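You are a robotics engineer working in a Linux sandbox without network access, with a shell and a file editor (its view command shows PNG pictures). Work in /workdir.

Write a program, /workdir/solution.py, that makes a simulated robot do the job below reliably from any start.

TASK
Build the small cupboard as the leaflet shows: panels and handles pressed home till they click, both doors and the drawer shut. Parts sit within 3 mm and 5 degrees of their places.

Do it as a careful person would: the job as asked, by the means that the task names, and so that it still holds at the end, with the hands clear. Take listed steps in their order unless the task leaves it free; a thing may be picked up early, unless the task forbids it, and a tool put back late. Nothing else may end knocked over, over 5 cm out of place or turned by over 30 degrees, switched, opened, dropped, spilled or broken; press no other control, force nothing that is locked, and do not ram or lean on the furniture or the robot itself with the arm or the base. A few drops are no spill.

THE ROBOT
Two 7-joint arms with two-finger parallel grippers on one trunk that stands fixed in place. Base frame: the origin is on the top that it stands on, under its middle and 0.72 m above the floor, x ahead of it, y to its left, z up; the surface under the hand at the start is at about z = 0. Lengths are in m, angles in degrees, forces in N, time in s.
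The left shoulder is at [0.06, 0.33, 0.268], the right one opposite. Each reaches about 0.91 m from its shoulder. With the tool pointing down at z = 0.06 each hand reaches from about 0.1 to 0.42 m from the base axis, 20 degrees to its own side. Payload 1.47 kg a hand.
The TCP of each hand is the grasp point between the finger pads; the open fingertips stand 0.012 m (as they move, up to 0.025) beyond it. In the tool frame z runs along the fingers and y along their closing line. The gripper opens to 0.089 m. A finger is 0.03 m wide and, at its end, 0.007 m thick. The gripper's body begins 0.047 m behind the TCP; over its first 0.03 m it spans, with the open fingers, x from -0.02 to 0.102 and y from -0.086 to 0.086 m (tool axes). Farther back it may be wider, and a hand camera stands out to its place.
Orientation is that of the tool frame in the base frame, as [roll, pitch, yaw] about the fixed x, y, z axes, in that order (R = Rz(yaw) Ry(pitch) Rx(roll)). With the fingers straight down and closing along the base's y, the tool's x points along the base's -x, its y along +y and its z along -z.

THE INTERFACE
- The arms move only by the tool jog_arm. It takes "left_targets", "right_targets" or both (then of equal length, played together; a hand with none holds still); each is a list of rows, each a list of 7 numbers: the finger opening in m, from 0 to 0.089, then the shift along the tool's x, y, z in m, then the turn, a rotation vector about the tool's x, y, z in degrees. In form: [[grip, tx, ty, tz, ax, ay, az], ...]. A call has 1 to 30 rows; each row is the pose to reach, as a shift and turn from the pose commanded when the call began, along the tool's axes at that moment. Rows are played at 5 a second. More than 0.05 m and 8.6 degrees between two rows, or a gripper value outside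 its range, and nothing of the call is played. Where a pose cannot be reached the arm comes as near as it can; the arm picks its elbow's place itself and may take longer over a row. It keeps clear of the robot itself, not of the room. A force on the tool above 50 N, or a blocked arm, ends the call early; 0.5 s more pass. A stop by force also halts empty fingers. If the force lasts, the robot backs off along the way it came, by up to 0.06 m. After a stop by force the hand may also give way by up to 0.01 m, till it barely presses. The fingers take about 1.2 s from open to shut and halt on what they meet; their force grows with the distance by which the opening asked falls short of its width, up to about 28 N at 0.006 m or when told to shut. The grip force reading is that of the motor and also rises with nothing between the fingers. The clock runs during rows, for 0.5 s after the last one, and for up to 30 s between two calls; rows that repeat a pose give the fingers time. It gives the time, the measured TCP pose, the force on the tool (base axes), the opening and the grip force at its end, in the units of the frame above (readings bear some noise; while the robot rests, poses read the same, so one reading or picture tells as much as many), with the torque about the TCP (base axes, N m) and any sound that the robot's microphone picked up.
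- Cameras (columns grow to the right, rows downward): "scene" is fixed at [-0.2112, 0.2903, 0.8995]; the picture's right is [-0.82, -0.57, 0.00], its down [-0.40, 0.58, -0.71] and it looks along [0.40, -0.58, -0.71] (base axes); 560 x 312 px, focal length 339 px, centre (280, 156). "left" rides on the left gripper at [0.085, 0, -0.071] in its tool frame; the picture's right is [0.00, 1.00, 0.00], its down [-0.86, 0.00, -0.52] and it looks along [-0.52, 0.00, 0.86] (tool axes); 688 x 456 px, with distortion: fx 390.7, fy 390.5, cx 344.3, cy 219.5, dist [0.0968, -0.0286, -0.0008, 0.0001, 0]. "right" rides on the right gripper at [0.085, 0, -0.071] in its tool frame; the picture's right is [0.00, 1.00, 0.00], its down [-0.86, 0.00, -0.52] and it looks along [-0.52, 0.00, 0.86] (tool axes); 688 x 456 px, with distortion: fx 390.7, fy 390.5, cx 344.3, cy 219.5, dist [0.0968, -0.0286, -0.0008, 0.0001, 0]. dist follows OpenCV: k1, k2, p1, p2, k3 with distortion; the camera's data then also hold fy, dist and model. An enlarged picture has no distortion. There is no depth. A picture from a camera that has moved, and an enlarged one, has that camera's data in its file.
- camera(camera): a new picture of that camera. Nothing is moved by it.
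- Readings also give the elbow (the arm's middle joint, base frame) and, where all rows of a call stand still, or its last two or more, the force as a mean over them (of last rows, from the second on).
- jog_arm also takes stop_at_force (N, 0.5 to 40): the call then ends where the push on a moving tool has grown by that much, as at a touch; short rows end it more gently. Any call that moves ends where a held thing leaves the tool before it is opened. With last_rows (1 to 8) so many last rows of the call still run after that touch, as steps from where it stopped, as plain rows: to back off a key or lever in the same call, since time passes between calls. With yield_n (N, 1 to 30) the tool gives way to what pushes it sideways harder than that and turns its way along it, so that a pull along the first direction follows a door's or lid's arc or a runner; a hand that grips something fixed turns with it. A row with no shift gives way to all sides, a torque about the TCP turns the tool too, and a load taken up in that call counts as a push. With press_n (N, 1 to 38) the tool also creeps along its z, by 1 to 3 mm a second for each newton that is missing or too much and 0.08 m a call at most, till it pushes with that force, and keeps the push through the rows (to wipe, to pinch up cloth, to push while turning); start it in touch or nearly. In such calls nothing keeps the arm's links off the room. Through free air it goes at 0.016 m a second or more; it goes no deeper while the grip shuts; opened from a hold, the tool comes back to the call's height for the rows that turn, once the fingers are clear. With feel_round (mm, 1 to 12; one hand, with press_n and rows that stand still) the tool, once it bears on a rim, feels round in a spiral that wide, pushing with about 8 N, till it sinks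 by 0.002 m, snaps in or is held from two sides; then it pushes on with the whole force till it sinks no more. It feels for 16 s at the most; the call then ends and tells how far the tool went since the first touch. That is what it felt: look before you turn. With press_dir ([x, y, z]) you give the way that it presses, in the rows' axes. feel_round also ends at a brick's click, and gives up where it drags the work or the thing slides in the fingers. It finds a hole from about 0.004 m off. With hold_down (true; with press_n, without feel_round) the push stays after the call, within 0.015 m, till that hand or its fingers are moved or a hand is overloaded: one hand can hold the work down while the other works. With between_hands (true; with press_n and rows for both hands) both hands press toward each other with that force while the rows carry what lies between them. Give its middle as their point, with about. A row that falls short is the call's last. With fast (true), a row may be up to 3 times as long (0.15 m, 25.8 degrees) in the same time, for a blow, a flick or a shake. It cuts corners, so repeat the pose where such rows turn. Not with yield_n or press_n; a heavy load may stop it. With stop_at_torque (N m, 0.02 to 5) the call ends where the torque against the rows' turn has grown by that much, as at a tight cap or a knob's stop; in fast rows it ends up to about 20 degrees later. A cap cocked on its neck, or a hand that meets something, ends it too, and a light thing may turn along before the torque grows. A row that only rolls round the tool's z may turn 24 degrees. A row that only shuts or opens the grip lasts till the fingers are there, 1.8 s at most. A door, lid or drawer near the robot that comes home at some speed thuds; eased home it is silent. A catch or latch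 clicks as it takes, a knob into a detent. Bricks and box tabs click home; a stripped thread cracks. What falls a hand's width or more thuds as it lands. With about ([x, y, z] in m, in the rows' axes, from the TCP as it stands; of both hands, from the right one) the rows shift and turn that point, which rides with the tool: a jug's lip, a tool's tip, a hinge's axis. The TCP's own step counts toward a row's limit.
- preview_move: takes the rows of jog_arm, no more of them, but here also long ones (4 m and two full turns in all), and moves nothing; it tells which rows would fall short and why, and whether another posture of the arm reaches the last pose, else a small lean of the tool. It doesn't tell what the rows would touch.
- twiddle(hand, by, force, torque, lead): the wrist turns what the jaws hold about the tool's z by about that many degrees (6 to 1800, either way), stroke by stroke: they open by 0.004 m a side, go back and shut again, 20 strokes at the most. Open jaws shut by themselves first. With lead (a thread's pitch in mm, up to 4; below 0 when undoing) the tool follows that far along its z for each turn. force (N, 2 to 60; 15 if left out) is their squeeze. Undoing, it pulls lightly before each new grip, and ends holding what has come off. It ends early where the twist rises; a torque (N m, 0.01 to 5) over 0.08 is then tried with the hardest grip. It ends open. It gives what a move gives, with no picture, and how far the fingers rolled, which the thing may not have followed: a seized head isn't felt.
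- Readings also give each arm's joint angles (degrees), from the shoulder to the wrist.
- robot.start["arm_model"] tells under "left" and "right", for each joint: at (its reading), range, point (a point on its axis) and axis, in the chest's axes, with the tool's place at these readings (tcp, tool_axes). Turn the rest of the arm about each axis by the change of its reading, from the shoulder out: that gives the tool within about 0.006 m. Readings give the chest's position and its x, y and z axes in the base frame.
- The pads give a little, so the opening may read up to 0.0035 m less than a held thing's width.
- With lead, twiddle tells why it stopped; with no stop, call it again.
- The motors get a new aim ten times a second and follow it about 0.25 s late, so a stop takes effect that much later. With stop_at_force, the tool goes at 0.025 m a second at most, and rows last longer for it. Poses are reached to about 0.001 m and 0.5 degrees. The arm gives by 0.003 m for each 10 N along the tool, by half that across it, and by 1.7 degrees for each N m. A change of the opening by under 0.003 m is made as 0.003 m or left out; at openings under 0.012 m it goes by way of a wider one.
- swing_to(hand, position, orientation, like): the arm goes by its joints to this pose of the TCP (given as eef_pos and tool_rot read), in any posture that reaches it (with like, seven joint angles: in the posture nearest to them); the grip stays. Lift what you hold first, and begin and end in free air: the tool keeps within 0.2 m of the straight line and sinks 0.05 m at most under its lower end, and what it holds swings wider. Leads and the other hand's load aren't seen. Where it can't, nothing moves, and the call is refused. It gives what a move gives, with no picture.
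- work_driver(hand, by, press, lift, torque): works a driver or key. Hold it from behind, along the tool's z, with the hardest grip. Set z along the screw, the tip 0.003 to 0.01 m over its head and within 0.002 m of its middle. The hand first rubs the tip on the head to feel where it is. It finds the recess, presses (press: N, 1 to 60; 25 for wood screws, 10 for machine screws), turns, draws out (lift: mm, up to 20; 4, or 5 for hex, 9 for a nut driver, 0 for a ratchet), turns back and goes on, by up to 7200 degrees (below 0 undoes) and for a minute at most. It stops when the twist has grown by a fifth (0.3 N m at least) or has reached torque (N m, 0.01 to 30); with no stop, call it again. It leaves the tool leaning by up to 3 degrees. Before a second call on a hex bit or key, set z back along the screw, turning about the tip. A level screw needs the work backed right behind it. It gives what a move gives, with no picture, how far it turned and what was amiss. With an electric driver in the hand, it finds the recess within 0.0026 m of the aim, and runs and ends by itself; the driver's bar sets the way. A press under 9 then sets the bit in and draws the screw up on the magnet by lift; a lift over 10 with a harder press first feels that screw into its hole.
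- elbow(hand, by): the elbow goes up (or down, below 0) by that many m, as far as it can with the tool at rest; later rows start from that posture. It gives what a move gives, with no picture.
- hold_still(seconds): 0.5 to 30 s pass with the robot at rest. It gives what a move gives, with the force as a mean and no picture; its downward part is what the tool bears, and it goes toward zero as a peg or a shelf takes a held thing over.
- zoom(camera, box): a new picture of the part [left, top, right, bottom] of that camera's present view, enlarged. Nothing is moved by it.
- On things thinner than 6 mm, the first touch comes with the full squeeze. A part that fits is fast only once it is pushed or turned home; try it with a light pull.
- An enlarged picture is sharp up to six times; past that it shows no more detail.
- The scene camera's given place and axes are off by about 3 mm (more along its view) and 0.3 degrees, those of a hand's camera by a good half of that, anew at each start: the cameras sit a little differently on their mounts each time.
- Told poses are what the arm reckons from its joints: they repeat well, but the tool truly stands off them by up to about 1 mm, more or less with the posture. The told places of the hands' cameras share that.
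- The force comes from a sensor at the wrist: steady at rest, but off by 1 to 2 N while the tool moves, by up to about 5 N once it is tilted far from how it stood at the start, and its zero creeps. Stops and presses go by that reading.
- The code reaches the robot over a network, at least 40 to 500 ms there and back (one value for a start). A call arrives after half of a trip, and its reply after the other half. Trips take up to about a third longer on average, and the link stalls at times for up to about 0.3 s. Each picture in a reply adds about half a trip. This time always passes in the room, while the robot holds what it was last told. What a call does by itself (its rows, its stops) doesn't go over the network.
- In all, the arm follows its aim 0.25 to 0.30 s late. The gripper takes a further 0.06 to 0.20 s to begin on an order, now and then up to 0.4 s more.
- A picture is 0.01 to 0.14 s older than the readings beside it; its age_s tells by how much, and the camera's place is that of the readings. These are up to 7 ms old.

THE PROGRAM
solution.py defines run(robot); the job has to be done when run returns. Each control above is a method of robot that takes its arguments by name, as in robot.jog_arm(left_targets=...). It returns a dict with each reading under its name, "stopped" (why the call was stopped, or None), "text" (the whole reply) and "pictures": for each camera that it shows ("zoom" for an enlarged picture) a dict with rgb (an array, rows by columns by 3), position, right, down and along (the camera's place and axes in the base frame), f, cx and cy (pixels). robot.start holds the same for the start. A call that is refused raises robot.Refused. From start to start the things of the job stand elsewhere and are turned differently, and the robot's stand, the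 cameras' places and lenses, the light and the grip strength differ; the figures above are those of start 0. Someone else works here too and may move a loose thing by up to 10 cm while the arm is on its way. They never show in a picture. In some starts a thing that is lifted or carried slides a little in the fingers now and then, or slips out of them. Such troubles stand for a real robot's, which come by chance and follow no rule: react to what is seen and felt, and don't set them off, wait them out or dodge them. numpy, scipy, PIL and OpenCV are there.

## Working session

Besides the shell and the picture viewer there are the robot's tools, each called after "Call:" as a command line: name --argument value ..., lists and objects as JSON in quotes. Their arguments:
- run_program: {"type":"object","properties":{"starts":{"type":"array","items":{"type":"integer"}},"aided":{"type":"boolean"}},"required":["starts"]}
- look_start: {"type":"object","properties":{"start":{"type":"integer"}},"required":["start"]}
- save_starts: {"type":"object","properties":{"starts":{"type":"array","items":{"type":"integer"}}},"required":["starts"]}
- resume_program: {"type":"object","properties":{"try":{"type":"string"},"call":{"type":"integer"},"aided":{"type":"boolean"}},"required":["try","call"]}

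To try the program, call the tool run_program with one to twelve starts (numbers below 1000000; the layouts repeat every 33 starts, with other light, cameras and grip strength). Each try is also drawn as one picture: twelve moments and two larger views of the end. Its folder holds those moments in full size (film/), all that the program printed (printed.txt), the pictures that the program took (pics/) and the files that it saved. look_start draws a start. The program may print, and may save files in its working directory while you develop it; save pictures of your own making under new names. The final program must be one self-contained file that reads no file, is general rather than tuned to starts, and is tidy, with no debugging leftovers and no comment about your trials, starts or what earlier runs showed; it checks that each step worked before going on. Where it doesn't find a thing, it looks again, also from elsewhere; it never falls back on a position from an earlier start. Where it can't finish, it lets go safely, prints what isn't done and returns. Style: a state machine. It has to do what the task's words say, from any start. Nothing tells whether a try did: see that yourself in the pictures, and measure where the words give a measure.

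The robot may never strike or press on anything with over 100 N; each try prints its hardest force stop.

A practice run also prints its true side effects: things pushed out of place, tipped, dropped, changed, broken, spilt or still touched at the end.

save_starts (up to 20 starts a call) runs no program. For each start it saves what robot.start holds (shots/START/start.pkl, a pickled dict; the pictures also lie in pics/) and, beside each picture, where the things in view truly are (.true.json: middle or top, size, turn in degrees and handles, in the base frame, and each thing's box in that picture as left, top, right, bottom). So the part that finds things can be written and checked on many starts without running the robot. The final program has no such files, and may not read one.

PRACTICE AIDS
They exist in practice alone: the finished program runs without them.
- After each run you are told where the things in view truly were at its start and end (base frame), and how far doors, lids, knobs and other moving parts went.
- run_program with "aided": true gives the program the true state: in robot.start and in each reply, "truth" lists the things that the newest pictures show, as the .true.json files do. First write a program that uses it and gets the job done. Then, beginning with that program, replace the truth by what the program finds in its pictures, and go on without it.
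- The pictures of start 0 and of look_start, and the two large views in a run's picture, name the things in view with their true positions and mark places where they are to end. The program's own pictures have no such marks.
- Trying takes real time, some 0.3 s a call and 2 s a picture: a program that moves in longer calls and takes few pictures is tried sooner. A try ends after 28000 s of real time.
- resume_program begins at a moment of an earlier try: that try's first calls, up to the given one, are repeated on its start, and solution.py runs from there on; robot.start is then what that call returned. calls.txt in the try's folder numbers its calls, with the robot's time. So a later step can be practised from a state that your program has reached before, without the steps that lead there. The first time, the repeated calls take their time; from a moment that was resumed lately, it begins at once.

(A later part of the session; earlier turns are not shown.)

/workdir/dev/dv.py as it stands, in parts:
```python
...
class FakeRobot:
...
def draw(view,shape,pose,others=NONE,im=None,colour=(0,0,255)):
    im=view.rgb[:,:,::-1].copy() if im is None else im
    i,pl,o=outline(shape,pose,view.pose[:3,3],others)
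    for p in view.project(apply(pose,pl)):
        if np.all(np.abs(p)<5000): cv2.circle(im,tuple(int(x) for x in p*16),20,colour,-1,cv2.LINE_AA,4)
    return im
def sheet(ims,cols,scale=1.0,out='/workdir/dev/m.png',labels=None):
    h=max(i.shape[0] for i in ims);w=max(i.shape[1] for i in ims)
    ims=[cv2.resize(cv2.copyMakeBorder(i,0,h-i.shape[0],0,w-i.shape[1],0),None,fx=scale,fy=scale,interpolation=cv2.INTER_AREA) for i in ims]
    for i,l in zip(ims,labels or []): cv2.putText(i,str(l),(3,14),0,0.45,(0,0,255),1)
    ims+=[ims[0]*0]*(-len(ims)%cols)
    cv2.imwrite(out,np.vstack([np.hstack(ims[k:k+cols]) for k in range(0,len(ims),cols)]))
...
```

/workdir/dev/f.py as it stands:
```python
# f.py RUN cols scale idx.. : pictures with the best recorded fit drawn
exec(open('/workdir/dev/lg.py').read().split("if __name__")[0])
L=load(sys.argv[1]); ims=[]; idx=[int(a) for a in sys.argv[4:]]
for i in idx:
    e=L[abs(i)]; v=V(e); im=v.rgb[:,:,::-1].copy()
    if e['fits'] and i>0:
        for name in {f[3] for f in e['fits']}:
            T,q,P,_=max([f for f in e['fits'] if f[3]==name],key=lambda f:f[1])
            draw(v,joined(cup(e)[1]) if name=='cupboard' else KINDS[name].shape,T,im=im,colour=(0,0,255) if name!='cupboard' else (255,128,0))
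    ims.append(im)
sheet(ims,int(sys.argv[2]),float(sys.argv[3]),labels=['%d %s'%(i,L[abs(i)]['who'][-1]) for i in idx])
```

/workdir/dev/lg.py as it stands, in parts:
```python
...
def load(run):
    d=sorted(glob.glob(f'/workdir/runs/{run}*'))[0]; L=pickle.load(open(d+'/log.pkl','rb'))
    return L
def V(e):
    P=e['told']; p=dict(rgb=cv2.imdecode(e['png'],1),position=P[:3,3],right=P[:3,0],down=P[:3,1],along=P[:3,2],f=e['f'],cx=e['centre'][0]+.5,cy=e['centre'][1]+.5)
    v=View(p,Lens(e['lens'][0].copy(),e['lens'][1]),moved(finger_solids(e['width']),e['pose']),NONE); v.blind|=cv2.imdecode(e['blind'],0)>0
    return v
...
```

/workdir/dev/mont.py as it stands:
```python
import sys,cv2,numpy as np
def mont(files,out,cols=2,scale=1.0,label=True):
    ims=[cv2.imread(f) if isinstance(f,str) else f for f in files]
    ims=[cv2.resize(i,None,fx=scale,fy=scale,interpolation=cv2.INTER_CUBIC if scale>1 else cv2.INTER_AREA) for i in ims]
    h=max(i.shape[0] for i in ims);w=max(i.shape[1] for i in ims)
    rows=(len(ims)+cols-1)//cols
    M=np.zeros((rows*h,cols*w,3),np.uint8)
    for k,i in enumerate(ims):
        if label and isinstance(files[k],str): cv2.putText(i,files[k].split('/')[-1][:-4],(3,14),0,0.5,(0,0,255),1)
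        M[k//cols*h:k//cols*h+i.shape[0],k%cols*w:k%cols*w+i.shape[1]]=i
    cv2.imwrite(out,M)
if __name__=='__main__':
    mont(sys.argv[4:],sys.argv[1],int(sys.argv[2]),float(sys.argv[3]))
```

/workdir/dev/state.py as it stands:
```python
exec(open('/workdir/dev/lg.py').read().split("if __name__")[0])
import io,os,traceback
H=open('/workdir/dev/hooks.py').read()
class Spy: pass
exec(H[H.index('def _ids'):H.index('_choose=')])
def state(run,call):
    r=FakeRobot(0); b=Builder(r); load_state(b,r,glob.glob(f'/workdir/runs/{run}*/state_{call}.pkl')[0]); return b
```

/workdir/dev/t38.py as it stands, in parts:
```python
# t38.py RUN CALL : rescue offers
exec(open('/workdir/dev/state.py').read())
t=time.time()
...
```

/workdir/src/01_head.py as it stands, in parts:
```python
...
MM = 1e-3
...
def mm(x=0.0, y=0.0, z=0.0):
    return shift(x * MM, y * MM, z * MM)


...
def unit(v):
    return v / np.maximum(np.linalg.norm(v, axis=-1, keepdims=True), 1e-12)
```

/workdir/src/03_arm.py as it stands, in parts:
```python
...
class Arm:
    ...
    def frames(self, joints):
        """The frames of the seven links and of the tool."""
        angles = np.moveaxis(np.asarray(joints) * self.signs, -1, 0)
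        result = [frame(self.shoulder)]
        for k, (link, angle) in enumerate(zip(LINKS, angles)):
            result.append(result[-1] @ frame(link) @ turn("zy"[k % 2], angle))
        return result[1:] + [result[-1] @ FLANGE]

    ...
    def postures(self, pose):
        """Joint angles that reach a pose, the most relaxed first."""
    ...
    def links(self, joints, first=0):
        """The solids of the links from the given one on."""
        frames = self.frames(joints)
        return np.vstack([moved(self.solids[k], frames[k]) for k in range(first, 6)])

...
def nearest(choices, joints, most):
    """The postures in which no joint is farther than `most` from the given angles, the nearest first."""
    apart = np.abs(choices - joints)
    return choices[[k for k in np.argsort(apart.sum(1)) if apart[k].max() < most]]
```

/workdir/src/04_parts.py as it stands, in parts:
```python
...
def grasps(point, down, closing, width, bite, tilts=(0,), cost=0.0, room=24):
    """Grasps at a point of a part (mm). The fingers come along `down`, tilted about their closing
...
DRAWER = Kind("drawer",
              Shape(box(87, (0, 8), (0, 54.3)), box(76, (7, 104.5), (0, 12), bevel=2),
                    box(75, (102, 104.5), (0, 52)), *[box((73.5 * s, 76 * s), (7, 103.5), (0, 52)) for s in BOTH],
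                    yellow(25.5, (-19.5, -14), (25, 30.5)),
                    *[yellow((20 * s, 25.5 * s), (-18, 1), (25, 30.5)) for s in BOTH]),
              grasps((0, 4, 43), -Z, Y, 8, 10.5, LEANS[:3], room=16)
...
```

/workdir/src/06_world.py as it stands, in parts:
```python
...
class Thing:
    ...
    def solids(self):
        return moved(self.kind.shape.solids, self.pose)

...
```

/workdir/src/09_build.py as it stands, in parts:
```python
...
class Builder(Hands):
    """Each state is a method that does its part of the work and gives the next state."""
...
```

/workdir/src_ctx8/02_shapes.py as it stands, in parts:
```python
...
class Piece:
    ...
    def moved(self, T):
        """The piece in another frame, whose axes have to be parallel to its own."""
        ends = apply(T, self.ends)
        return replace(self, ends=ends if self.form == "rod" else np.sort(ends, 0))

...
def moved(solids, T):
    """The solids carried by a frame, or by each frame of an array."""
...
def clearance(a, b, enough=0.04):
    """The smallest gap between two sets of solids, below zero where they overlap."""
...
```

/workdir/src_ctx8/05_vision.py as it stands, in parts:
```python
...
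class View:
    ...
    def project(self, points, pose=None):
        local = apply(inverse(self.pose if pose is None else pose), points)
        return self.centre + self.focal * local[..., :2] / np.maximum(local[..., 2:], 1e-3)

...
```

```bash
cd /workdir && t(){ awk '/carrying handle is in/{f=1} f{print}' runs/033_start$1/out.txt | cut -c1-210; }; t 220 | grep 'slide_drawer' | tail -22; echo; t 222 | grep 'slide_drawer' | tail -22; for r in 200 203 206; do echo; t $r | grep ' shut' ; done; python dev/f.py 033_start222 1 1 51
```

```text
   #580 r slide_drawer z203.7 F[ 0.3  0.3 -1.6] w8.1   T [-5.  1.  0.] [552.1  80.6]
   #581 r slide_drawer z203.1 F[ 0.4  0.2 -1.3] w8.1   T [-3.  1.  0.] [551.   79.7]
   #582 r slide_drawer z203.6 F[ 0.3  0.3 -1.3] w8.1   T [-5.  0.  0.] [550.1  80.1]
   #583 r slide_drawer z203.8 F[ 0.3  0.  -1.6] w8.1   T [-1.  0.  0.] [548.3  80.3]
   #584 r slide_drawer z203.4 F[ 0.3  0.1 -1.6] w8.1   T [-3.  1.  0.] [547.2  79.6]
   #585 r slide_drawer z203.7 F[ 0.1  0.3 -1.4] w8.1   T [-5. -2.  0.] [545.9  79.8]
   #586 r slide_drawer z203.5 F[ 0.3  0.4 -1.5] w8.1   T [-7.  0.  0.] [544.2  80.3]
   #587 r slide_drawer z203.1 F[ 0.3  0.4 -1.6] w8.1   T [-7.  0. -1.] [543.   80.5]
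   #588 r slide_drawer z203.8 F[ 0.   0.1 -1.4] w8.1   T [-2. -5.  0.] [541.7  80.3]
   #589 r slide_drawer z203.2 F[ 0.   0.1 -1.3] w8.1   T [-2. -4.  0.] [540.4  79.5]
   #590 r slide_drawer z203.2 F[ 0.5  0.2 -1.4] w8.1   T [-4.  2. -1.] [538.4  80.1]
   #591 r slide_drawer z203.1 F[ 0.1 -0.1 -1.5] w8.1   T [ 0. -1.  0.] [537.3  79.7]
   #592 r slide_drawer z203.1 F[ 0.   0.2 -1.5] w8.1   T [-3. -3.  0.] [532.4  79.7]
   #593 r slide_drawer z203.3 F[ 0.1  0.2 -1.4] w8.1   T [-3. -2. -1.] [528.2  79.5]
   #594 r slide_drawer z203.8 F[ 0.2  0.3 -1.4] w8.1   T [-5. -2.  0.] [523.9  79.3]
   #595 r slide_drawer z203.0 F[ 0.3  0.3 -1.4] w8.1   T [-5.  1.  0.] [519.6  79.5]
   #596 r slide_drawer z204.1 F[ 0.2  0.3 -1.6] w8.1   T [-5. -1.  0.] [514.3  79.3]
   #597 r slide_drawer z203.1 F[ 0.2  0.2 -1.5] w8.1   T [-3. -1. -1.] [509.7  78.9]
   #598 r slide_drawer z203.4 F[ 0.1  0.2 -1.5] w8.1   T [-3. -1.  0.] [505.1  79. ]
   #599 r slide_drawer z203.5 F[ 0.3  0.1 -1.4] w8.1   T [-3.  1.  0.] [501.1  78.7]
   #600 r slide_drawer z203.1 F[ 0.3  0.3 -1.5] w8.1   T [-3.  2. -2.] [496.2  78. ]
   #601 r slide_drawer z203.1 F[ 0.2  0.5 -1.4] w8.1   T [-6.  0. -1.] [491.9  77.9]

   #500 r slide_drawer z202.7 F[ 0.9  0.7 -1.1] w7.9   T [-12.  12.   3.] [ 218.2 -135.3]
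   #501 r slide_drawer z203.4 F[ 1.   0.8 -1. ] w7.9   T [-12.  14.   3.] [ 218.1 -133.5]
   #502 r slide_drawer z203.1 F[ 1.3  0.9 -1.2] w7.9   T [-14.  17.   3.] [ 217.7 -132.2]
   #503 r slide_drawer z203.4 F[ 1.1  0.7 -1.1] w7.9   T [-12.  15.   2.] [ 217.2 -130.5]
   #504 r slide_drawer z203.3 F[ 1.2  0.7 -1.3] w7.9   T [-11.  17.   3.] [ 216.8 -129.3]
   #505 r slide_drawer z203.5 F[ 1.2  0.7 -0.9] w7.9   T [-13.  16.   2.] [ 216.3 -127.8]
   #506 r slide_drawer z203.3 F[ 1.2  0.7 -1. ] w7.9   T [-13.  16.   3.] [ 216.  -126.8]
   #507 r slide_drawer z203.6 F[ 1.3  0.8 -1.2] w7.9   T [-15.  17.   3.] [ 215.6 -125. ]
   #508 r slide_drawer z203.3 F[ 1.   0.7 -0.8] w7.9   T [-12.  12.   2.] [ 215.2 -124.1]
   #509 r slide_drawer z203.6 F[ 1.2  0.7 -1.1] w7.9   T [-13.  17.   2.] [ 214.3 -122.6]
   #510 r slide_drawer z203.5 F[ 1.   0.8 -1. ] w7.9   T [-14.  14.   3.] [ 213.7 -120.9]
   #511 r slide_drawer z203.0 F[ 1.   0.6 -1. ] w7.9   T [-12.  14.   3.] [ 213.3 -120.1]
   #512 r slide_drawer z203.0 F[ 1.   0.6 -1.1] w7.9   T [-12.  14.   2.] [ 212.  -115.5]
   #513 r slide_drawer z203.1 F[ 1.   0.7 -1. ] w7.9   T [-13.  14.   3.] [ 211.1 -110.8]
   #514 r slide_drawer z203.4 F[ 1.   0.7 -1. ] w7.9   T [-12.  13.   2.] [ 209.3 -106.8]
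   #515 r slide_drawer z203.5 F[ 0.8  0.8 -1. ] w7.9   T [-13.  11.   2.] [ 207.9 -102.1]
   #516 r slide_drawer z203.5 F[ 0.9  0.6 -1.1] w7.9   T [-11.  12.   2.] [206.7 -98. ]
   #517 r slide_drawer z203.1 F[ 1.1  0.6 -1.2] w7.9   T [-11.  14.   3.] [204.8 -93.9]
   #518 r slide_drawer z203.1 F[ 0.9  0.6 -1.1] w7.9   T [-12.  11.   2.] [203.7 -89.6]
   #519 r slide_drawer z203.4 F[ 1.1  0.8 -1. ] w7.9   T [-15.  14.   2.] [202.6 -85. ]
   #520 r slide_drawer z203.3 F[ 1.1  0.8 -0.9] w7.9   T [-14.  14.   3.] [201.9 -80.8]
   #521 r slide_drawer z203.6 F[ 1.   0.5 -1. ] w7.9   T [-9. 13.  2.] [199.5 -76.4]

   #546 r shut z193.8 F[ 0.2 -0.5 -0.4] w0.0   T [6. 1. 0.] [352.6 260.9]
   #547 r shut z194.0 F[ 0.1 -0.4 -0.2] w0.0   T [4. 0. 0.] [352.4 255.9]
   #548 r shut z193.8 F[ 0.5 -0.1 -0.1] w0.0   T [2. 6. 0.] [352.1 249.8]
   #549 r shut z193.9 F[ 0.3 -0.4 -0.2] w0.0   T [4. 3. 1.] [352.  244.3]
   #550 r shut z193.4 F[ 0.3 -0.2 -0.3] w0.0   T [2. 3. 0.] [352.6 238.5]
   #551 r shut z193.3 F[ 0.3 -0.5 -0.1] w0.0   T [5. 4. 1.] [352.6 233.7]
   #552 r shut z193.8 F[ 0.2 -0.4 -0.3] w0.0   T [5. 1. 0.] [352.2 227.9]
   #553 r shut z193.5 F[ 0.4 -0.7 -0.2] w0.0   T [9. 5. 0.] [352.7 222.7]
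   #554 r shut z193.5 F[ 0.2 -0.3 -0.3] w0.0   T [7. 3. 0.] [352.1 221.4]
   #555 r shut z194.0 F[ 0.5 -0.4 -0.4] w0.0   T [5. 6. 0.] [352.7 219.6]
   #556 r shut z193.6 F[ 0.7 -0.3 -0.2] w0.0   T [8. 9. 0.] [351.9 218.4]
   #557 r shut z193.5 F[ 0.3  0.2 -0.3] w0.0   T [8. 2. 0.] [352.3 217.5]
   #558 r shut z194.3 F[ 1.2  3.  -0.3] w0.0   T [11.  1.  1.] [352.  216.4]

   #538 r shut z193.6 F[ 0.2 -0.3  0.3] w0.0   T [4. 2. 3.] [ 127.4 -119.8]
   #539 r shut z193.6 F[ 0.4 -0.1  0.3] w0.0   T [1. 5. 3.] [ 132.8 -117.8]
   #540 r shut z193.7 F[-0.1 -0.4  0. ] w0.0   T [ 5. -1.  3.] [ 138.  -115.2]
   #541 r shut z193.5 F[ 0.2 -0.1  0.2] w0.0   T [0. 1. 2.] [ 143.1 -113.9]
   #542 r shut z193.4 F[ 0.  -0.1  0.3] w0.0   T [ 1. -1.  2.] [ 148.7 -111.9]
   #543 r shut z193.3 F[-0.2 -0.3  0.1] w0.0   T [ 4. -1.  3.] [ 153.9 -109.4]
   #544 r shut z193.2 F[ 0.1 -0.2  0.2] w0.0   T [3. 0. 3.] [ 159.3 -107.1]
   #545 r shut z193.2 F[ 0.  -0.3  0.6] w0.0   T [4. 1. 3.] [ 164.5 -104.9]
   #546 r shut z193.0 F[-0.2 -0.4  0.6] w0.0   T [4. 0. 3.] [ 165.5 -105.3]
   #547 r shut z193.0 F[-0.1  0.   0.4] w0.0   T [-2. -1.  2.] [ 166.8 -104.5]
   #548 r shut z192.9 F[-1.2 -0.6  0.2] w0.0   T [2. 1. 3.] [ 168.5 -103.9]

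   #537 r shut z193.0 F[ 0.1 -0.9 -0.2] w0.0   T [10.  0.  3.] [ 241.7 -167.6]
   #538 r shut z192.7 F[ 0.1 -0.9 -0.1] w0.0   T [11. -1.  2.] [ 244.7 -163.3]
   #539 r shut z192.5 F[ 0.  -0.8 -0.4] w0.0   T [ 9. -3.  2.] [ 248.1 -158.7]
   #540 r shut z192.1 F[ 0.  -0.6 -0.3] w0.0   T [ 7. -2.  2.] [ 250.4 -153.5]
   #541 r shut z191.8 F[ 0.1 -0.8 -0.3] w0.0   T [7. 1. 3.] [ 253.4 -149.1]
   #542 r shut z192.1 F[ 0.  -1.2 -0.1] w0.0   T [10. -1.  2.] [ 256.4 -144. ]
   #543 r shut z191.9 F[ 0.1 -1.  -0.3] w0.0   T [9. 2. 3.] [ 259.7 -139.8]
   #544 r shut z191.7 F[-0.1 -0.9 -0.4] w0.0   T [11. -4.  2.] [ 263.1 -135.2]
   #545 r shut z191.7 F[ 0.  -1.2 -0.2] w0.0   T [13.  0.  3.] [ 263.6 -134.2]
   #546 r shut z191.6 F[-0.1 -1.  -0.3] w0.0   T [10. -1.  2.] [ 264.4 -132.9]
   #547 r shut z191.7 F[-0.3 -1.  -0.2] w0.0   T [ 9. -4.  2.] [ 264.8 -131.7]
   #548 r shut z191.7 F[-0.1 -1.  -0.1] w0.0   T [10.  0.  2.] [ 265.6 -130.2]
   #549 r shut z191.5 F[ 0.1 -2.1 -0.5] w0.0   T [9. 3. 4.] [ 266.2 -129.4]
   #550 r shut z191.8 F[-1.9 -4.6  0.7] w0.0   T [ 3. -1.  2.] [ 266.5 -128.4]
```

View /workdir/dev/m.png

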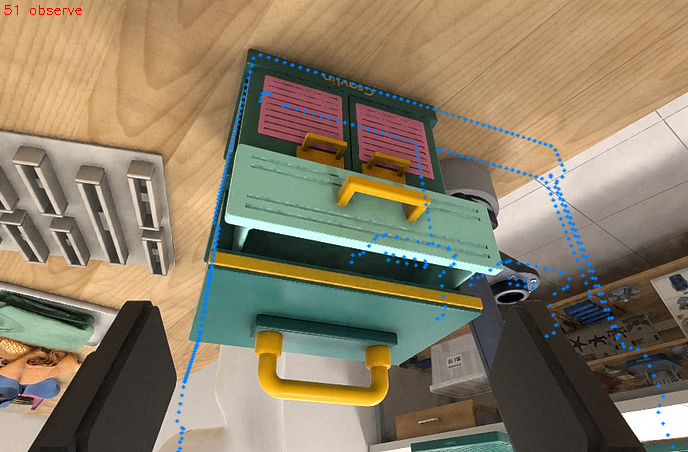

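```bash
cd /workdir && t(){ awk '/carrying handle is in/{f=1} f{print}' runs/033_start$1/out.txt | cut -c1-200; }; t 228 | awk '/slide_drawer/{n++; if(n%1==0 && $0!~/xx/) {last=$0; next}} {if(last) print last " (" n ")"; last=""; n=0; print}' | head -40; python dev/f.py 033_start220 3 0.62 54 55 62 63 64 -59
```

```text
The carrying handle is in.
  v48 l observe cupboard [ 0.6 -1.1  0. ] [0. 0. 0.] q0.85 err [ 1.1 -0.4] 0.1 
   truth: cup [-1.2 -0.3] 0.1 | carrying  [  0.   0. 243.] y0 t0
#499 t982 PLAN cupboard left g6 cost 0.2 final False q [ 59 -39   0 143   0  76  90] -> [ 59 -39   0 143   0  76  70]
  v49 l observe cupboard [-0.7  0.9  0. ] [0.  0.  0.1] q0.96 err [0.4 0.6] 0.2 
   #509 l put_down z273.2 F[  0.2   0.  -10.3] w12.0 row 6: F 
#511 t1012 PLAN drawer left g1 cost 2.5 final True q [ 49  60   0  60  11  35 155] -> [ 29 -40   0 154  16  85  36]
  v50 l observe cupboard [0.3 0.7 0. ] [ 0.   0.  -0.4] q0.84 err [0.5 0.5] -0.3 
#514 t1017 PLAN drawer left g1 cost 2.3 final True q [ 49  60   0  60  11  35 155] -> [ 29 -40   0 154  15  85  36]
  v51 l observe drawer [-3.  3.  0.] [ 0.   0.  -0.1] q0.91 err [-1.3  0.1] -0.4 
   #598 l slide_drawer z205.2 F[ 0.   0.  -1.4] w8.1   (70)
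  v52 r observe drawer [ 4.2 -0.6 12.2] [-0.  -1.6 -0. ] q0.51 err [ 7.2 -0.1] -0.3 tilt 2/10 NOT SEEN
  v53 l observe cupboard [-0.1  2.   0. ] [0.  0.  0.4] q0.83 err [0.1 0.4] 0.1 
   #689 l slide_drawer z197.8 F[ 0.  -0.1 -1.7] w8.1   (75)
Trouble: the drawer does not go into its seat.
   #697 l put_down z76.6 F[ 0.4 -0.1 -0.6] w8.1  
   #698 l put_down z76.7 F[ 0.5  0.3 -0.4] w8.1 row 3: F 
#700 t1272 PLAN drawer left g5 cost 2.6 final True q [ 49  60   0  61  12  35 -25] -> [  47  -42  -15  155    8   82 -133]
  v54 l observe cupboard [3.2 1.6 0. ] [ 0.   0.  -0.3] q0.84 err [-0.   0.6] -0.2 
#705 t1281 PLAN drawer left g5 cost 2.4 final True q [ 49  60   0  61  12  35 -25] -> [  48  -42  -15  155    8   82 -133]
  v55 l observe drawer [-1.6  1.3  0. ] [ 0.  0. -1.] q0.98 err [2.  0.5] -0.4 
   #752 l slide_drawer z206.2 F[-0.5  0.  -2. ] w8.1   T [ 0.  6. -2.] [186.1 176.1] (32)
   #760 l shut z193.1 F[ 0.2  0.2 -0.9] w0.0   T [-6.  0.  0.] [173.3 221.2]
   #761 l shut z192.9 F[ 0.2  0.1 -1.1] w0.0   T [-4.  0.  0.] [174.4 214.9]
   #762 l shut z192.8 F[-0.1  0.1 -1.1] w0.0   T [-2. -3.  0.] [175.3 209.2]
   #763 l shut z192.8 F[ 0.4  0.4 -1. ] w0.0   T [-5.  0.  1.] [176. 204.]
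   #764 l shut z192.9 F[ 0.1  0.1 -1. ] w0.0   T [-5. -2.  0.] [177.4 198.5]
   #765 l shut z192.8 F[ 0.2  0.2 -1. ] w0.0   T [-6.  0.  0.] [178.7 192.7]
   #766 l shut z192.4 F[ 0.1  0.5 -1.1] w0.0   T [-5.  0.  0.] [179.8 187.5]
   #767 l shut z192.6 F[ 0.2  0.2 -0.9] w0.0   T [-6.  0.  0.] [180.  181.5]
   #768 l shut z192.7 F[ 0.3  0.3 -1. ] w0.0   T [-3.  1.  1.] [181.1 181.1]
   #769 l shut z192.7 F[ 0.3  0.4 -1. ] w0.0   T [-7.  1.  1.] [181.4 179.5]
   #770 l shut z193.8 F[ 0.2  0.1 -0.9] w0.0   T [-3.  0.  0.] [181.7 178.2]
   #771 l shut z193.4 F[-0.2  2.7 -0.5] w0.0   T [0. 2. 1.] [181.9 177.3]
The drawer is in.
  v56 l observe cupboard [ 0.1 -2.5  0. ] [ 0.   0.  -0.1] q0.58 err [ 0.1 -1.9] -0.3 NOT SEEN
  v57 l observe cupboard [-1.  -1.5  0. ] [0.  0.  0.5] q0.53 err [-1.  -0.8] 0.3 NOT SEEN
  v58 l observe cupboard [ 0.3 -1.5  0. ] [ 0.   0.  -0.5] q0.55 err [ 0.3 -0.8] -0.6 NOT SEEN
Trouble: the cupboard is not where it was.
  v61 find cupboard [-0. -1.  0.] [ 0.   0.  -0.3] q0.69
```

View /workdir/dev/m.png

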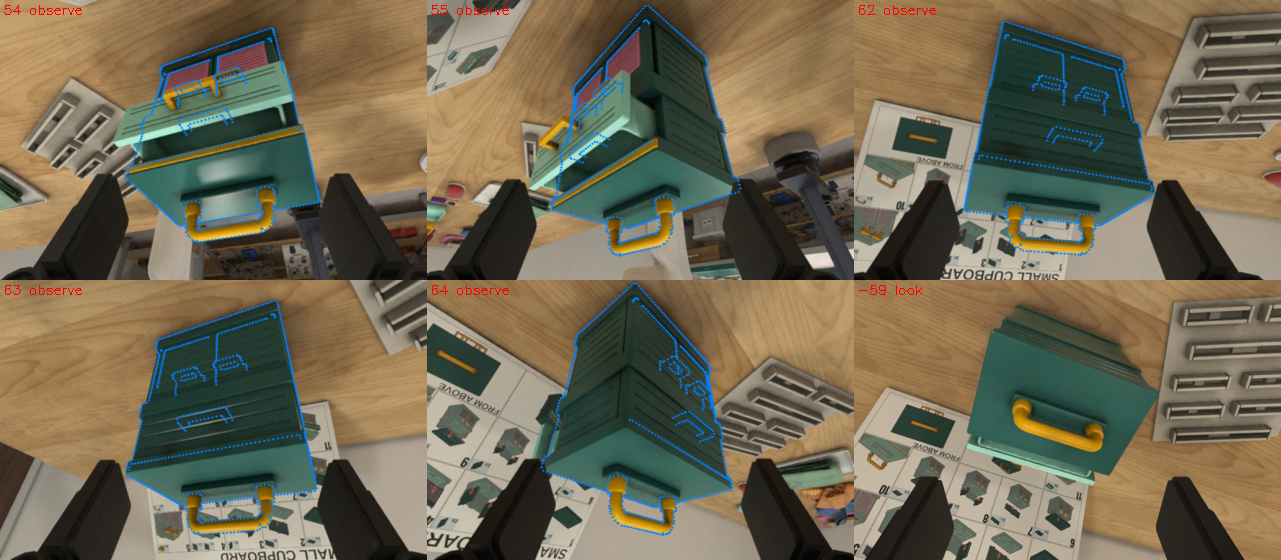

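```bash
cd /workdir && cat dev/dr.py; python dev/dr.py 033_start228 40 | cut -c1-170; t(){ awk '/carrying handle is in/{f=1} f{print}' runs/033_start$1/out.txt | cut -c1-200; }; t 217 | awk '/slide_drawer/{n++; last=$0; next} {if(last) print last " (" n ")"; last=""; n=0; print}' | grep -v 'find cup\|seek cup\|confirm cup' | head -75
```

```text
import re,sys,glob,numpy as np
for d in sorted(glob.glob('/workdir/runs/%s*'%sys.argv[1])):
    out=[];prev=None;x0=None
    for l in open(d+'/out.txt'):
        m=re.match(r'\s+#(\d+) . (slide_drawer|shut) z([\d.]+) F\[(.*?)\].*?T \[(.*?)\] \[(.*?)\]',l)
        if 'Trouble' in l and 'drawer' in l or 'observe drawer' in l or 'sounded' in l and x0 is not None: out.append('|'+' '.join(l.split()[1:9])+'|'); x0=None
        if not m or m[2]=='shut': continue
        F,T,p=[np.array(m[k].split(),float) for k in(4,5,6)]
        if x0 is None: x0,F0,T0=p,F,T
        if np.linalg.norm((F-F0)[:2])>1.0: out.append('%.0f z%s dF%s dT%s'%(np.linalg.norm(p-x0),m[3],np.round(F-F0,1),np.int32(T-T0)))
    print(d[-12:],*out[:int(sys.argv[2])],sep='\n   ')
033_start228
   |l observe drawer [-3. 3. 0.] [ 0.|
   4 z207.3 dF[ 0.1  2.4 -0.1] dT[ 3 -3  2]
   5 z205.6 dF[-0.3  2.8  0.6] dT[-3  1 -7]
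   4 z203.7 dF[-0.4  1.6 -0.1] dT[ 4 -4 -7]
   5 z203.1 dF[-0.7  3.6  1.3] dT[ 5 -3  3]
   5 z204.5 dF[-0.6  2.6  0.3] dT[-2 -6 -8]
   5 z203.4 dF[-0.8  2.8  1.1] dT[ -8  -7 -10]
   5 z201.6 dF[-1.5  2.1  0.5] dT[ 7 -2  6]
   5 z203.4 dF[-0.4  2.6  0.4] dT[-4 -6 -7]
   5 z202.2 dF[-1.1  2.2  0.6] dT[10 -4 11]
   6 z204.3 dF[-0.6  2.4 -0.3] dT[ 3 -7 -7]
   5 z202.7 dF[-0.8  2.5  0. ] dT[11  0 12]
   6 z205.0 dF[-0.3  2.4  0. ] dT[ 4 -7 -4]
   6 z202.6 dF[-0.4  2.6  0.4] dT[ 9 -5 15]
   6 z204.7 dF[-0.5  2.7  0.5] dT[-4 -2 -8]
   |r observe drawer [ 4.2 -0.6 12.2] [-0.|
   4 z207.6 dF[-0.6  2.5 -0.1] dT[0 2 2]
   4 z205.9 dF[-0.8  3.3  0.7] dT[2 3 0]
   4 z204.4 dF[-0.7  3.5  0.8] dT[1 2 3]
   4 z206.2 dF[-0.7  2.4 -0.2] dT[1 0 3]
   4 z204.3 dF[-0.6  2.2  0. ] dT[-1 -1  6]
   4 z203.5 dF[-0.8  3.3  0.8] dT[-5 -2  3]
   4 z201.8 dF[-1.1  1.7 -0.3] dT[ 1 -1  5]
   4 z200.0 dF[-0.6  3.1  0.8] dT[1 3 1]
   5 z202.3 dF[-0.6  3.2  0.7] dT[-2 -1  4]
   5 z200.7 dF[-0.6  3.4  0.8] dT[-3  0  3]
   5 z199.7 dF[-0.3  3.1  0.2] dT[4 2 3]
   4 z200.7 dF[-0.3  1.7 -0.1] dT[0 2 3]
   5 z199.7 dF[-0.5  3.   0. ] dT[-2  1  4]
   5 z198.3 dF[-0.5  4.   1.3] dT[ 7  4 -4]
   |the drawer does not go into its seat.|
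   |l observe drawer [-1.6 1.3 0. ] [|
The carrying handle is in.
  v51 r observe cupboard [0.1 0.2 0. ] [ 0.   0.  -0.1] q0.84 err [-1.   0.3] -0.3 
   truth: cup [-0.1  1. ] -0.3 | carrying  [  0.  -0. 243.] y0 t0
#551 t1023 PLAN cupboard right g6 cost 0.1 final False q [ 45 -51   0 149   0  81 -66] -> [ 33 -46   0 147   0  78 -58]
  v52 r observe cupboard [-0.9 -0.7  0. ] [0.  0.  0.4] q0.88 err [-1.9 -0.4] 0.1 
   #561 r put_down z273.7 F[ 0.1 -0.3 -9.5] w11.9 row 7: F 
#563 t1053 PLAN drawer right g0 cost 0.7 final True q [-36  21   0 118   0  39 153] -> [ 67 -67 -15 166 -14  81 -27]
  v53 r observe cupboard [ 0.5 -0.4  0. ] [ 0.   0.  -0.1] q0.81 err [-0.9  0.1] -0.4 
#566 t1057 PLAN drawer right g0 cost 0.5 final True q [-36  21   0 118   0  39 153] -> [ 67 -68 -15 166 -14  81 -27]
  v54 r observe drawer [-4.9  0.9  0. ] [0.  0.  0.7] q0.98 err [-2.3  1.4] 0.4 
   #580 r feel z229.0 F[ 5.7  4.5 -2.7] w8.1 row 2: F 
  v55 l observe drawer [-13.5  -0.   15.2] [-0.  32.7  0. ] q0.50 err [2.5 0.1] -0.8 tilt 36/44 NOT SEEN
  v56 r observe cupboard [0.3 0.3 0. ] [0.  0.  0.2] q0.52 err [-0.5  0.4] -0.2 NOT SEEN
  v57 r observe cupboard [ 0.1 -1.4  0. ] [0.  0.  0.2] q0.57 err [-0.8 -1.3] -0.2 NOT SEEN
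  v58 r observe cupboard [-1.8 -1.   0. ] [0.  0.  1.7] q0.33 err [-2.7 -0.8] 1.3 NOT SEEN
Trouble: the cupboard is not where it was.
   #600 r put_down z106.1 F[ 0.6 -0.7 -0.2] w8.1 row 5: F 
  v65 r observe cupboard [-0.3  0.4  0. ] [ 0.   0.  -0.3] q0.82 err [-0.9  0.1] -0.5 
   truth: cup [0.1 1. ] -0.5 | carrying  [  0.   0. 243.] y0 t0
#619 t1199 PLAN drawer right g0 cost 1.0 final True q [-36  21   0 119   0  38 152] -> [ 67 -68 -15 166 -14  81 -27]
  v66 r observe drawer [-12.1  -7.6   0. ] [ 0.   0.  10.2] q0.90 err [-2.7  1. ] 0.6 
  v67 r observe drawer [ 0.2 -0.1  0. ] [0.  0.  0.1] q0.95 err [-2.6  0.9] 0.7 
   #636 r feel z229.0 F[ 5.5  2.5 -1.6] w8.1 row 2: F 
  v68 l observe drawer [-13.7  -0.4  15.4] [-0.  32.7  0. ] q0.53 err [ 2.8 -0.2] -0.4 tilt 35/44 NOT SEEN
  v69 r observe cupboard [ 0.4 -0.   0. ] [0.  0.  0.2] q0.53 err [-0.5  0.1] -0.2 NOT SEEN
  v70 r observe cupboard [ 0.3 -1.4  0. ] [0.  0.  0.2] q0.54 err [-0.6 -1.3] -0.2 NOT SEEN
  v71 r observe cupboard [-0.7 -1.2  0. ] [0.  0.  1.1] q0.32 err [-1.7 -1.1] 0.6 NOT SEEN
Trouble: the cupboard is not where it was.
   #657 r put_down z106.6 F[ 0.6 -1.2 -0.7] w8.1 row 5: F 
  v78 r observe cupboard [-0.2  0.6  0. ] [ 0.   0.  -0.3] q0.81 err [-0.8  0.3] -0.4 
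   truth: cup [0.3 0.8] -0.4 | carrying  [  0.   0. 243.] y0 t0
#676 t1353 PLAN drawer right g0 cost 1.5 final True q [-38  20   0 121   0  38 140] -> [ 67 -68 -15 166 -14  81 -27]
  v79 r observe drawer [-15.5  -8.    0. ] [0.  0.  9.5] q0.88 err [-2.   1.3] 0.2 
  v80 r observe drawer [ 0.3 -0.   0. ] [0.  0.  0.2] q0.94 err [-1.9  1.3] 0.4 
   #692 r feel z228.3 F[ 5.3  3.  -3.8] w8.1 row 2: F 
  v81 l observe drawer [-14.3  -0.2  15.1] [ 0.  34.8  0. ] q0.53 err [2.9 0.1] -0.1 tilt 38/45 NOT SEEN
  v82 r observe cupboard [0.4 0.1 0. ] [0.  0.  0.2] q0.52 err [-0.4  0.4] -0.2 NOT SEEN
  v83 r observe cupboard [ 0.2 -1.6  0. ] [0.  0.  0.2] q0.55 err [-0.7 -1.3] -0.2 NOT SEEN
  v84 r observe cupboard [-1.2 -1.1  0. ] [0.  0.  1.3] q0.30 err [-2.  -0.8] 0.9 NOT SEEN
Trouble: the cupboard is not where it was.
   #713 r put_down z107.1 F[ 0.7 -1.4 -1.1] w8.1 row 5: F 
  v91 r observe cupboard [-0.   0.6  0. ] [ 0.   0.  -0.3] q0.83 err [-0.9  0.2] -0.5 
   truth: cup [0.2 0.9] -0.5 | carrying  [  0.   0. 243.] y0 t0
#732 t1494 PLAN drawer right g0 cost 1.9 final True q [-40  19   0 123   0  37 129] -> [ 67 -67 -15 166 -14  81 -27]
  v92 r observe drawer [-12.4  -5.7   0. ] [0.  0.  8.4] q0.88 err [-1.9  2.1] 0.8 
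  v93 r observe drawer [ 0.3 -0.4  0. ] [0.  0.  0.1] q0.96 err [-1.7  1.7] 0.9 
   #748 r feel z228.3 F[ 4.4  3.7 -2.4] w8.1 row 2: F 
  v94 l observe drawer [-13.5  -0.4  14.6] [ 0.  32.8 -0. ] q0.52 err [ 3.6 -0. ] -0.3 tilt 35/44 NOT SEEN
  v95 r observe cupboard [0.3 0.3 0. ] [0.  0.  0.3] q0.53 err [-0.6  0.5] -0.2 NOT SEEN
  v96 r observe cupboard [ 0.2 -1.9  0. ] [0.  0.  0.3] q0.54 err [-0.7 -1.7] -0.2 NOT SEEN
  v97 r observe cupboard [-1.  -1.4  0. ] [0.  0.  1.4] q0.36 err [-1.9 -1.1] 0.9 NOT SEEN
Trouble: the cupboard is not where it was.
   #768 r put_down z105.7 F[ 0.2 -1.9 -1. ] w8.1 row 5: F 
  v104 r observe cupboard [-0.3  0.6  0. ] [ 0.   0.  -0.2] q0.81 err [-0.9  0.2] -0.4 
   truth: cup [0.2 0.9] -0.4 | carrying  [  0.   0. 243.] y0 t0
#787 t1619 PLAN drawer right g1 cost 2.4 final True q [-47  15   0 130  46  32  73] -> [ 64 -38   0 153 -11  88 -24]
  v105 r observe drawer [-8.8 -6.5  0. ] [0.  0.  9.5] q0.72 err [-3.1  2.5] 0.5 
  v106 r observe drawer [ 0.4 -0.3  0. ] [0.  0.  0.1] q0.84 err [-2.7  2.2] 0.5 
   #805 r feel z232.8 F[ 3.5  2.5 -2.7] w8.1 row 2: F 
  v107 l observe drawer [-17.7  -0.4  14.7] [-0.  28.4 -0. ] q0.45 err [0.4 0.4] -0.8 tilt 31/38 NOT SEEN
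  v108 r observe cupboard [0.4 0.5 0. ] [0.  0.  0.2] q0.44 err [-0.5  0.7] -0.2 NOT SEEN
  v109 r observe cupboard [-0.1 -1.9  0. ] [0.  0.  0.1] q0.41 err [-1.  -1.6] -0.3 NOT SEEN
  v110 r observe cupboard [-1.8 -2.6  0. ] [0.  0.  1.8] q0.23 err [-2.8 -2.3] 1.4 NOT SEEN
Trouble: the cupboard is not where it was.
   #826 r put_down z105.5 F[ 0.3 -2.2 -1.6] w8.1 row 7: F 
  v117 r observe cupboard [-0.2  0.6  0. ] [ 0.   0.  -0.2] q0.82 err [-0.9  0.3] -0.4 
   truth: cup [0.3 0.9] -0.4 | carrying  [  0.   0. 243.] y0 t0
#845 t1748 PLAN drawer right g0 cost 2.4 final True q [-42  19   0 123   0  37 108] -> [ 67 -67 -15 166 -14  81 -27]
  v118 r observe drawer [-9. -6.  0.] [0.  0.  8.7] q0.89 err [-1.2  1.4] 0.3 
  v119 r observe drawer [0.3 0.1 0. ] [0.  0.  0.1] q0.94 err [-0.9  1.5] 0.4 
   #863 r feel z227.7 F[ 5.2  2.4 -3.5] w8.1 row 3: F 
  v120 l observe drawer [-23.7   0.3  22.5] [-0. 43. -0.] q0.82 err [-6.7  1.2] -0.0 tilt 45/45 
  v121 r observe cupboard [0.3 0.1 0. ] [0.  0.  0.2] q0.52 err [-0.6  0.4] -0.2 NOT SEEN
  v122 r observe cupboard [-0.1 -1.9  0. ] [0.  0.  0.2] q0.77 err [-0.9 -1.6] -0.2 
   #883 r feel z192.3 F[ 0.4  1.4 -0.1] w8.4 row 6: F 
```

```bash
cd /workdir && python dev/f.py 033_start217 2 0.9 -55 -120 && cp dev/m.png dev/m2.png && python dev/f.py 033_start228 2 0.9 52 53 && python - <<'EOF'
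import cv2,numpy as np
a=cv2.imread('/workdir/dev/m2.png');b=cv2.imread('/workdir/dev/m.png');w=min(a.shape[1],b.shape[1]);cv2.imwrite('/workdir/dev/m.png',np.vstack([a[:,:w],b[:,:w]]))
EOF
sed -n '572,582p' runs/033_start217/calls.txt | cut -c1-250
```

```text
572 1071.4 s jog_arm
573 1073.2 s jog_arm
574 1075.2 s jog_arm
575 1077.4 s swing_to
576 1079.4 s swing_to
577 1082.1 s swing_to
578 1083.7 s swing_to
579 1086.8 s jog_arm
580 1087.8 s jog_arm
581 1088.9 s jog_arm
582 1090.0 s jog_arm
```

View /workdir/dev/m.png

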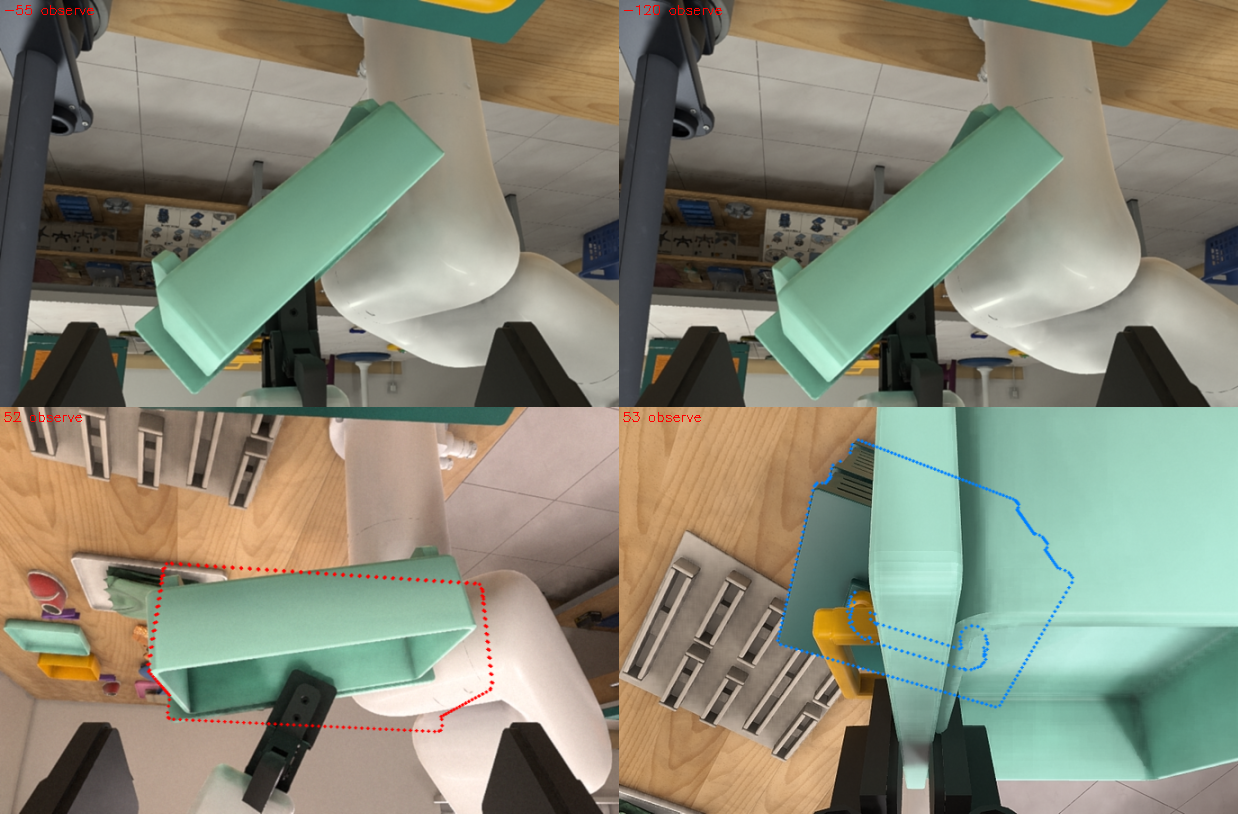

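```bash
cd /workdir && cat dev/lg.py; grep -n "^def " dev/dv.py; python - <<'EOF'
exec(open('/workdir/dev/lg.py').read().split("if __name__")[0])
L=load('033_start217'); print(L[55].keys()); print([ (i,e['side'],e['who']) for i,e in enumerate(L) if 54<i<60])
EOF
```

```text
exec(open('/workdir/dev/dv.py').read())
KINDS={k.name:k for k in list(globals().values()) if isinstance(k,Kind)}
def d6(T): return '%s %s'%(T[:3,3]*1000,np.degrees(rotation_vector(T)))
def load(run):
    d=sorted(glob.glob(f'/workdir/runs/{run}*'))[0]; L=pickle.load(open(d+'/log.pkl','rb'))
    return L
def V(e):
    P=e['told']; p=dict(rgb=cv2.imdecode(e['png'],1),position=P[:3,3],right=P[:3,0],down=P[:3,1],along=P[:3,2],f=e['f'],cx=e['centre'][0]+.5,cy=e['centre'][1]+.5)
    v=View(p,Lens(e['lens'][0].copy(),e['lens'][1]),moved(finger_solids(e['width']),e['pose']),NONE); v.blind|=cv2.imdecode(e['blind'],0)>0
    return v
def cup(e):
    return next(T for n,T in e['things'] if n in('cupboard','plinth')), [(KINDS[n],T) for n,T in e['members']]
def pic(e,over=True):
    v=V(e); im=v.rgb[:,:,::-1].copy()
    if over:
        for n,T in e['things']:
            sh=joined(cup(e)[1]) if n=='cupboard' else KINDS[n].shape
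            if n not in('leaflet','insert'): draw(v,sh,T,im=im,colour=(255,128,0))
        if e['load']: draw(v,joined([(KINDS[n],T) for n,T in e['members']]) if e['load'][0]=='cupboard' else KINDS[e['load'][0]].shape,e['pose']@e['load'][1],im=im)
    return im
if __name__=='__main__' and len(sys.argv)>2:
    L=load(sys.argv[1]); idx=[int(a) for a in sys.argv[4:]]
    sheet([pic(L[abs(i)],i>=0) for i in idx],int(sys.argv[2]),float(sys.argv[3]),labels=['%d %s'%(i,L[abs(i)]['who'][-1]) for i in idx])
9:def draw(view,shape,pose,others=NONE,im=None,colour=(0,0,255)):
15:def sheet(ims,cols,scale=1.0,out='/workdir/dev/m.png',labels=None):
21:def tpose(t,z=0): return flat(t['centre'][0],t['centre'][1],t['yaw'],z)
22:def show(T): return '%.2f %.2f %.2f yaw %.2f tilt %.2f'%(*(T[:3,3]*1000),yaw_of(T),tilt_of(T))
23:def shapefit(build,par,pose,views,iters=(2,1,0.7,0.5),others=NONE,prior=0.03):
dict_keys(['n', 'call', 'who', 'side', 'pose', 'width', 'png', 'told', 'f', 'centre', 'blind', 'lens', 'truth', 'load', 'things', 'members', 'fits'])
[(55, 'left', ['look_across', 'observe', 'observe']), (56, 'right', ['inspect', 'observe', 'observe']), (57, 'right', ['inspect', 'observe', 'observe']), (58, 'right', ['inspect', 'observe', 'observe']), (59, 'right', ['find', 'circle', 'look'])]
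```

```bash
cd /workdir && cat > dev/t39.py <<'EOF'
exec(open('/workdir/dev/state.py').read())
ims=[]
for run,i,side,like in (('033_start217',55,'right',[67,-68,-15,166,-14,81,-27]),('033_start228',52,'left',[29,-40,0,154,15,85,36])):
    L=load(run); e=L[i]; v=V(e); b=Builder(FakeRobot(0)); arm=getattr(b,side)
    T=e['fits'][-1][2]; g=DRAWER.grasps[0 if side=='right' else 1]; tool=T@g.tool
    P=nearest(arm.postures(tool),np.array(like),90); print(np.int32(P[:4])); q=P[0]
    im=v.rgb[:,:,::-1].copy()
    for k,c in ((0,(0,0,255)),(1,(255,0,0))):
        for s in moved(arm.solids[k],arm.frames(q)[k]):
            rng=np.random.default_rng(0); pts=s[:3]+(rng.choice([-1,1],(3000,3))*s[12:15])@s[3:12].reshape(3,3)+unit(rng.normal(size=(3000,3)))*s[15]
            cv2.polylines(im,[cv2.convexHull(np.int32(v.project(pts)))],True,c,1)
    for z in range(120,340,20):
        p=np.int32(v.project(np.r_[arm.shoulder[:2],z*MM])); cv2.putText(im,'-%d'%z,tuple(p.tolist()),0,.35,(0,100,0))
    draw(v,DRAWER.shape,T,im=im,colour=(0,160,0)); ims.append(im)
    print('model gap',clearance(moved(DRAWER.shape.solids,T),arm.links(q)[:4]))
    for dz in (0,40,70,105,128):
        T2=mm(z=-dz)@T; q2=nearest(arm.postures(T2@g.tool),np.array(like),90)[0]; print(dz,np.int32(q2),'%.1f'%(1000*clearance(moved(DRAWER.shape.solids,T2),arm.links(q2)[:4])))
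sheet(ims,2,1.0)
EOF
python dev/t39.py
```

```text
[[ 75 -72   0 146   0 102 -16]]
model gap 0.006181186780402269
0 [ 75 -72   0 146   0 102 -16] 6.2
40 [ 75 -76   0 154   0  98 -16] 4.4
70 [ 75 -79   0 160   0  96 -16] 3.1
105 [ 75 -83   0 167   0  93 -16] 1.5
128 [ 75 -86   0 171   0  91 -16] 0.7
[[ 10 -49   0 137   9 115  23]
 [ 36 -52 -15 137   4 113  40]
 [-16 -51  15 136  14 119   5]
 [ 67 -63 -30 137  -3 113  65]]
model gap -0.015831448368162096
0 [ 10 -49   0 137   9 115  23] -15.8
40 [ 34 -53 -15 145   3 107  38] 11.5
70 [ 32 -54 -15 150   2 103  36] 10.9
105 [ 30 -54 -15 156   1  98  34] 23.3
128 [ 29 -54 -15 159   1  94  33] 29.6
```

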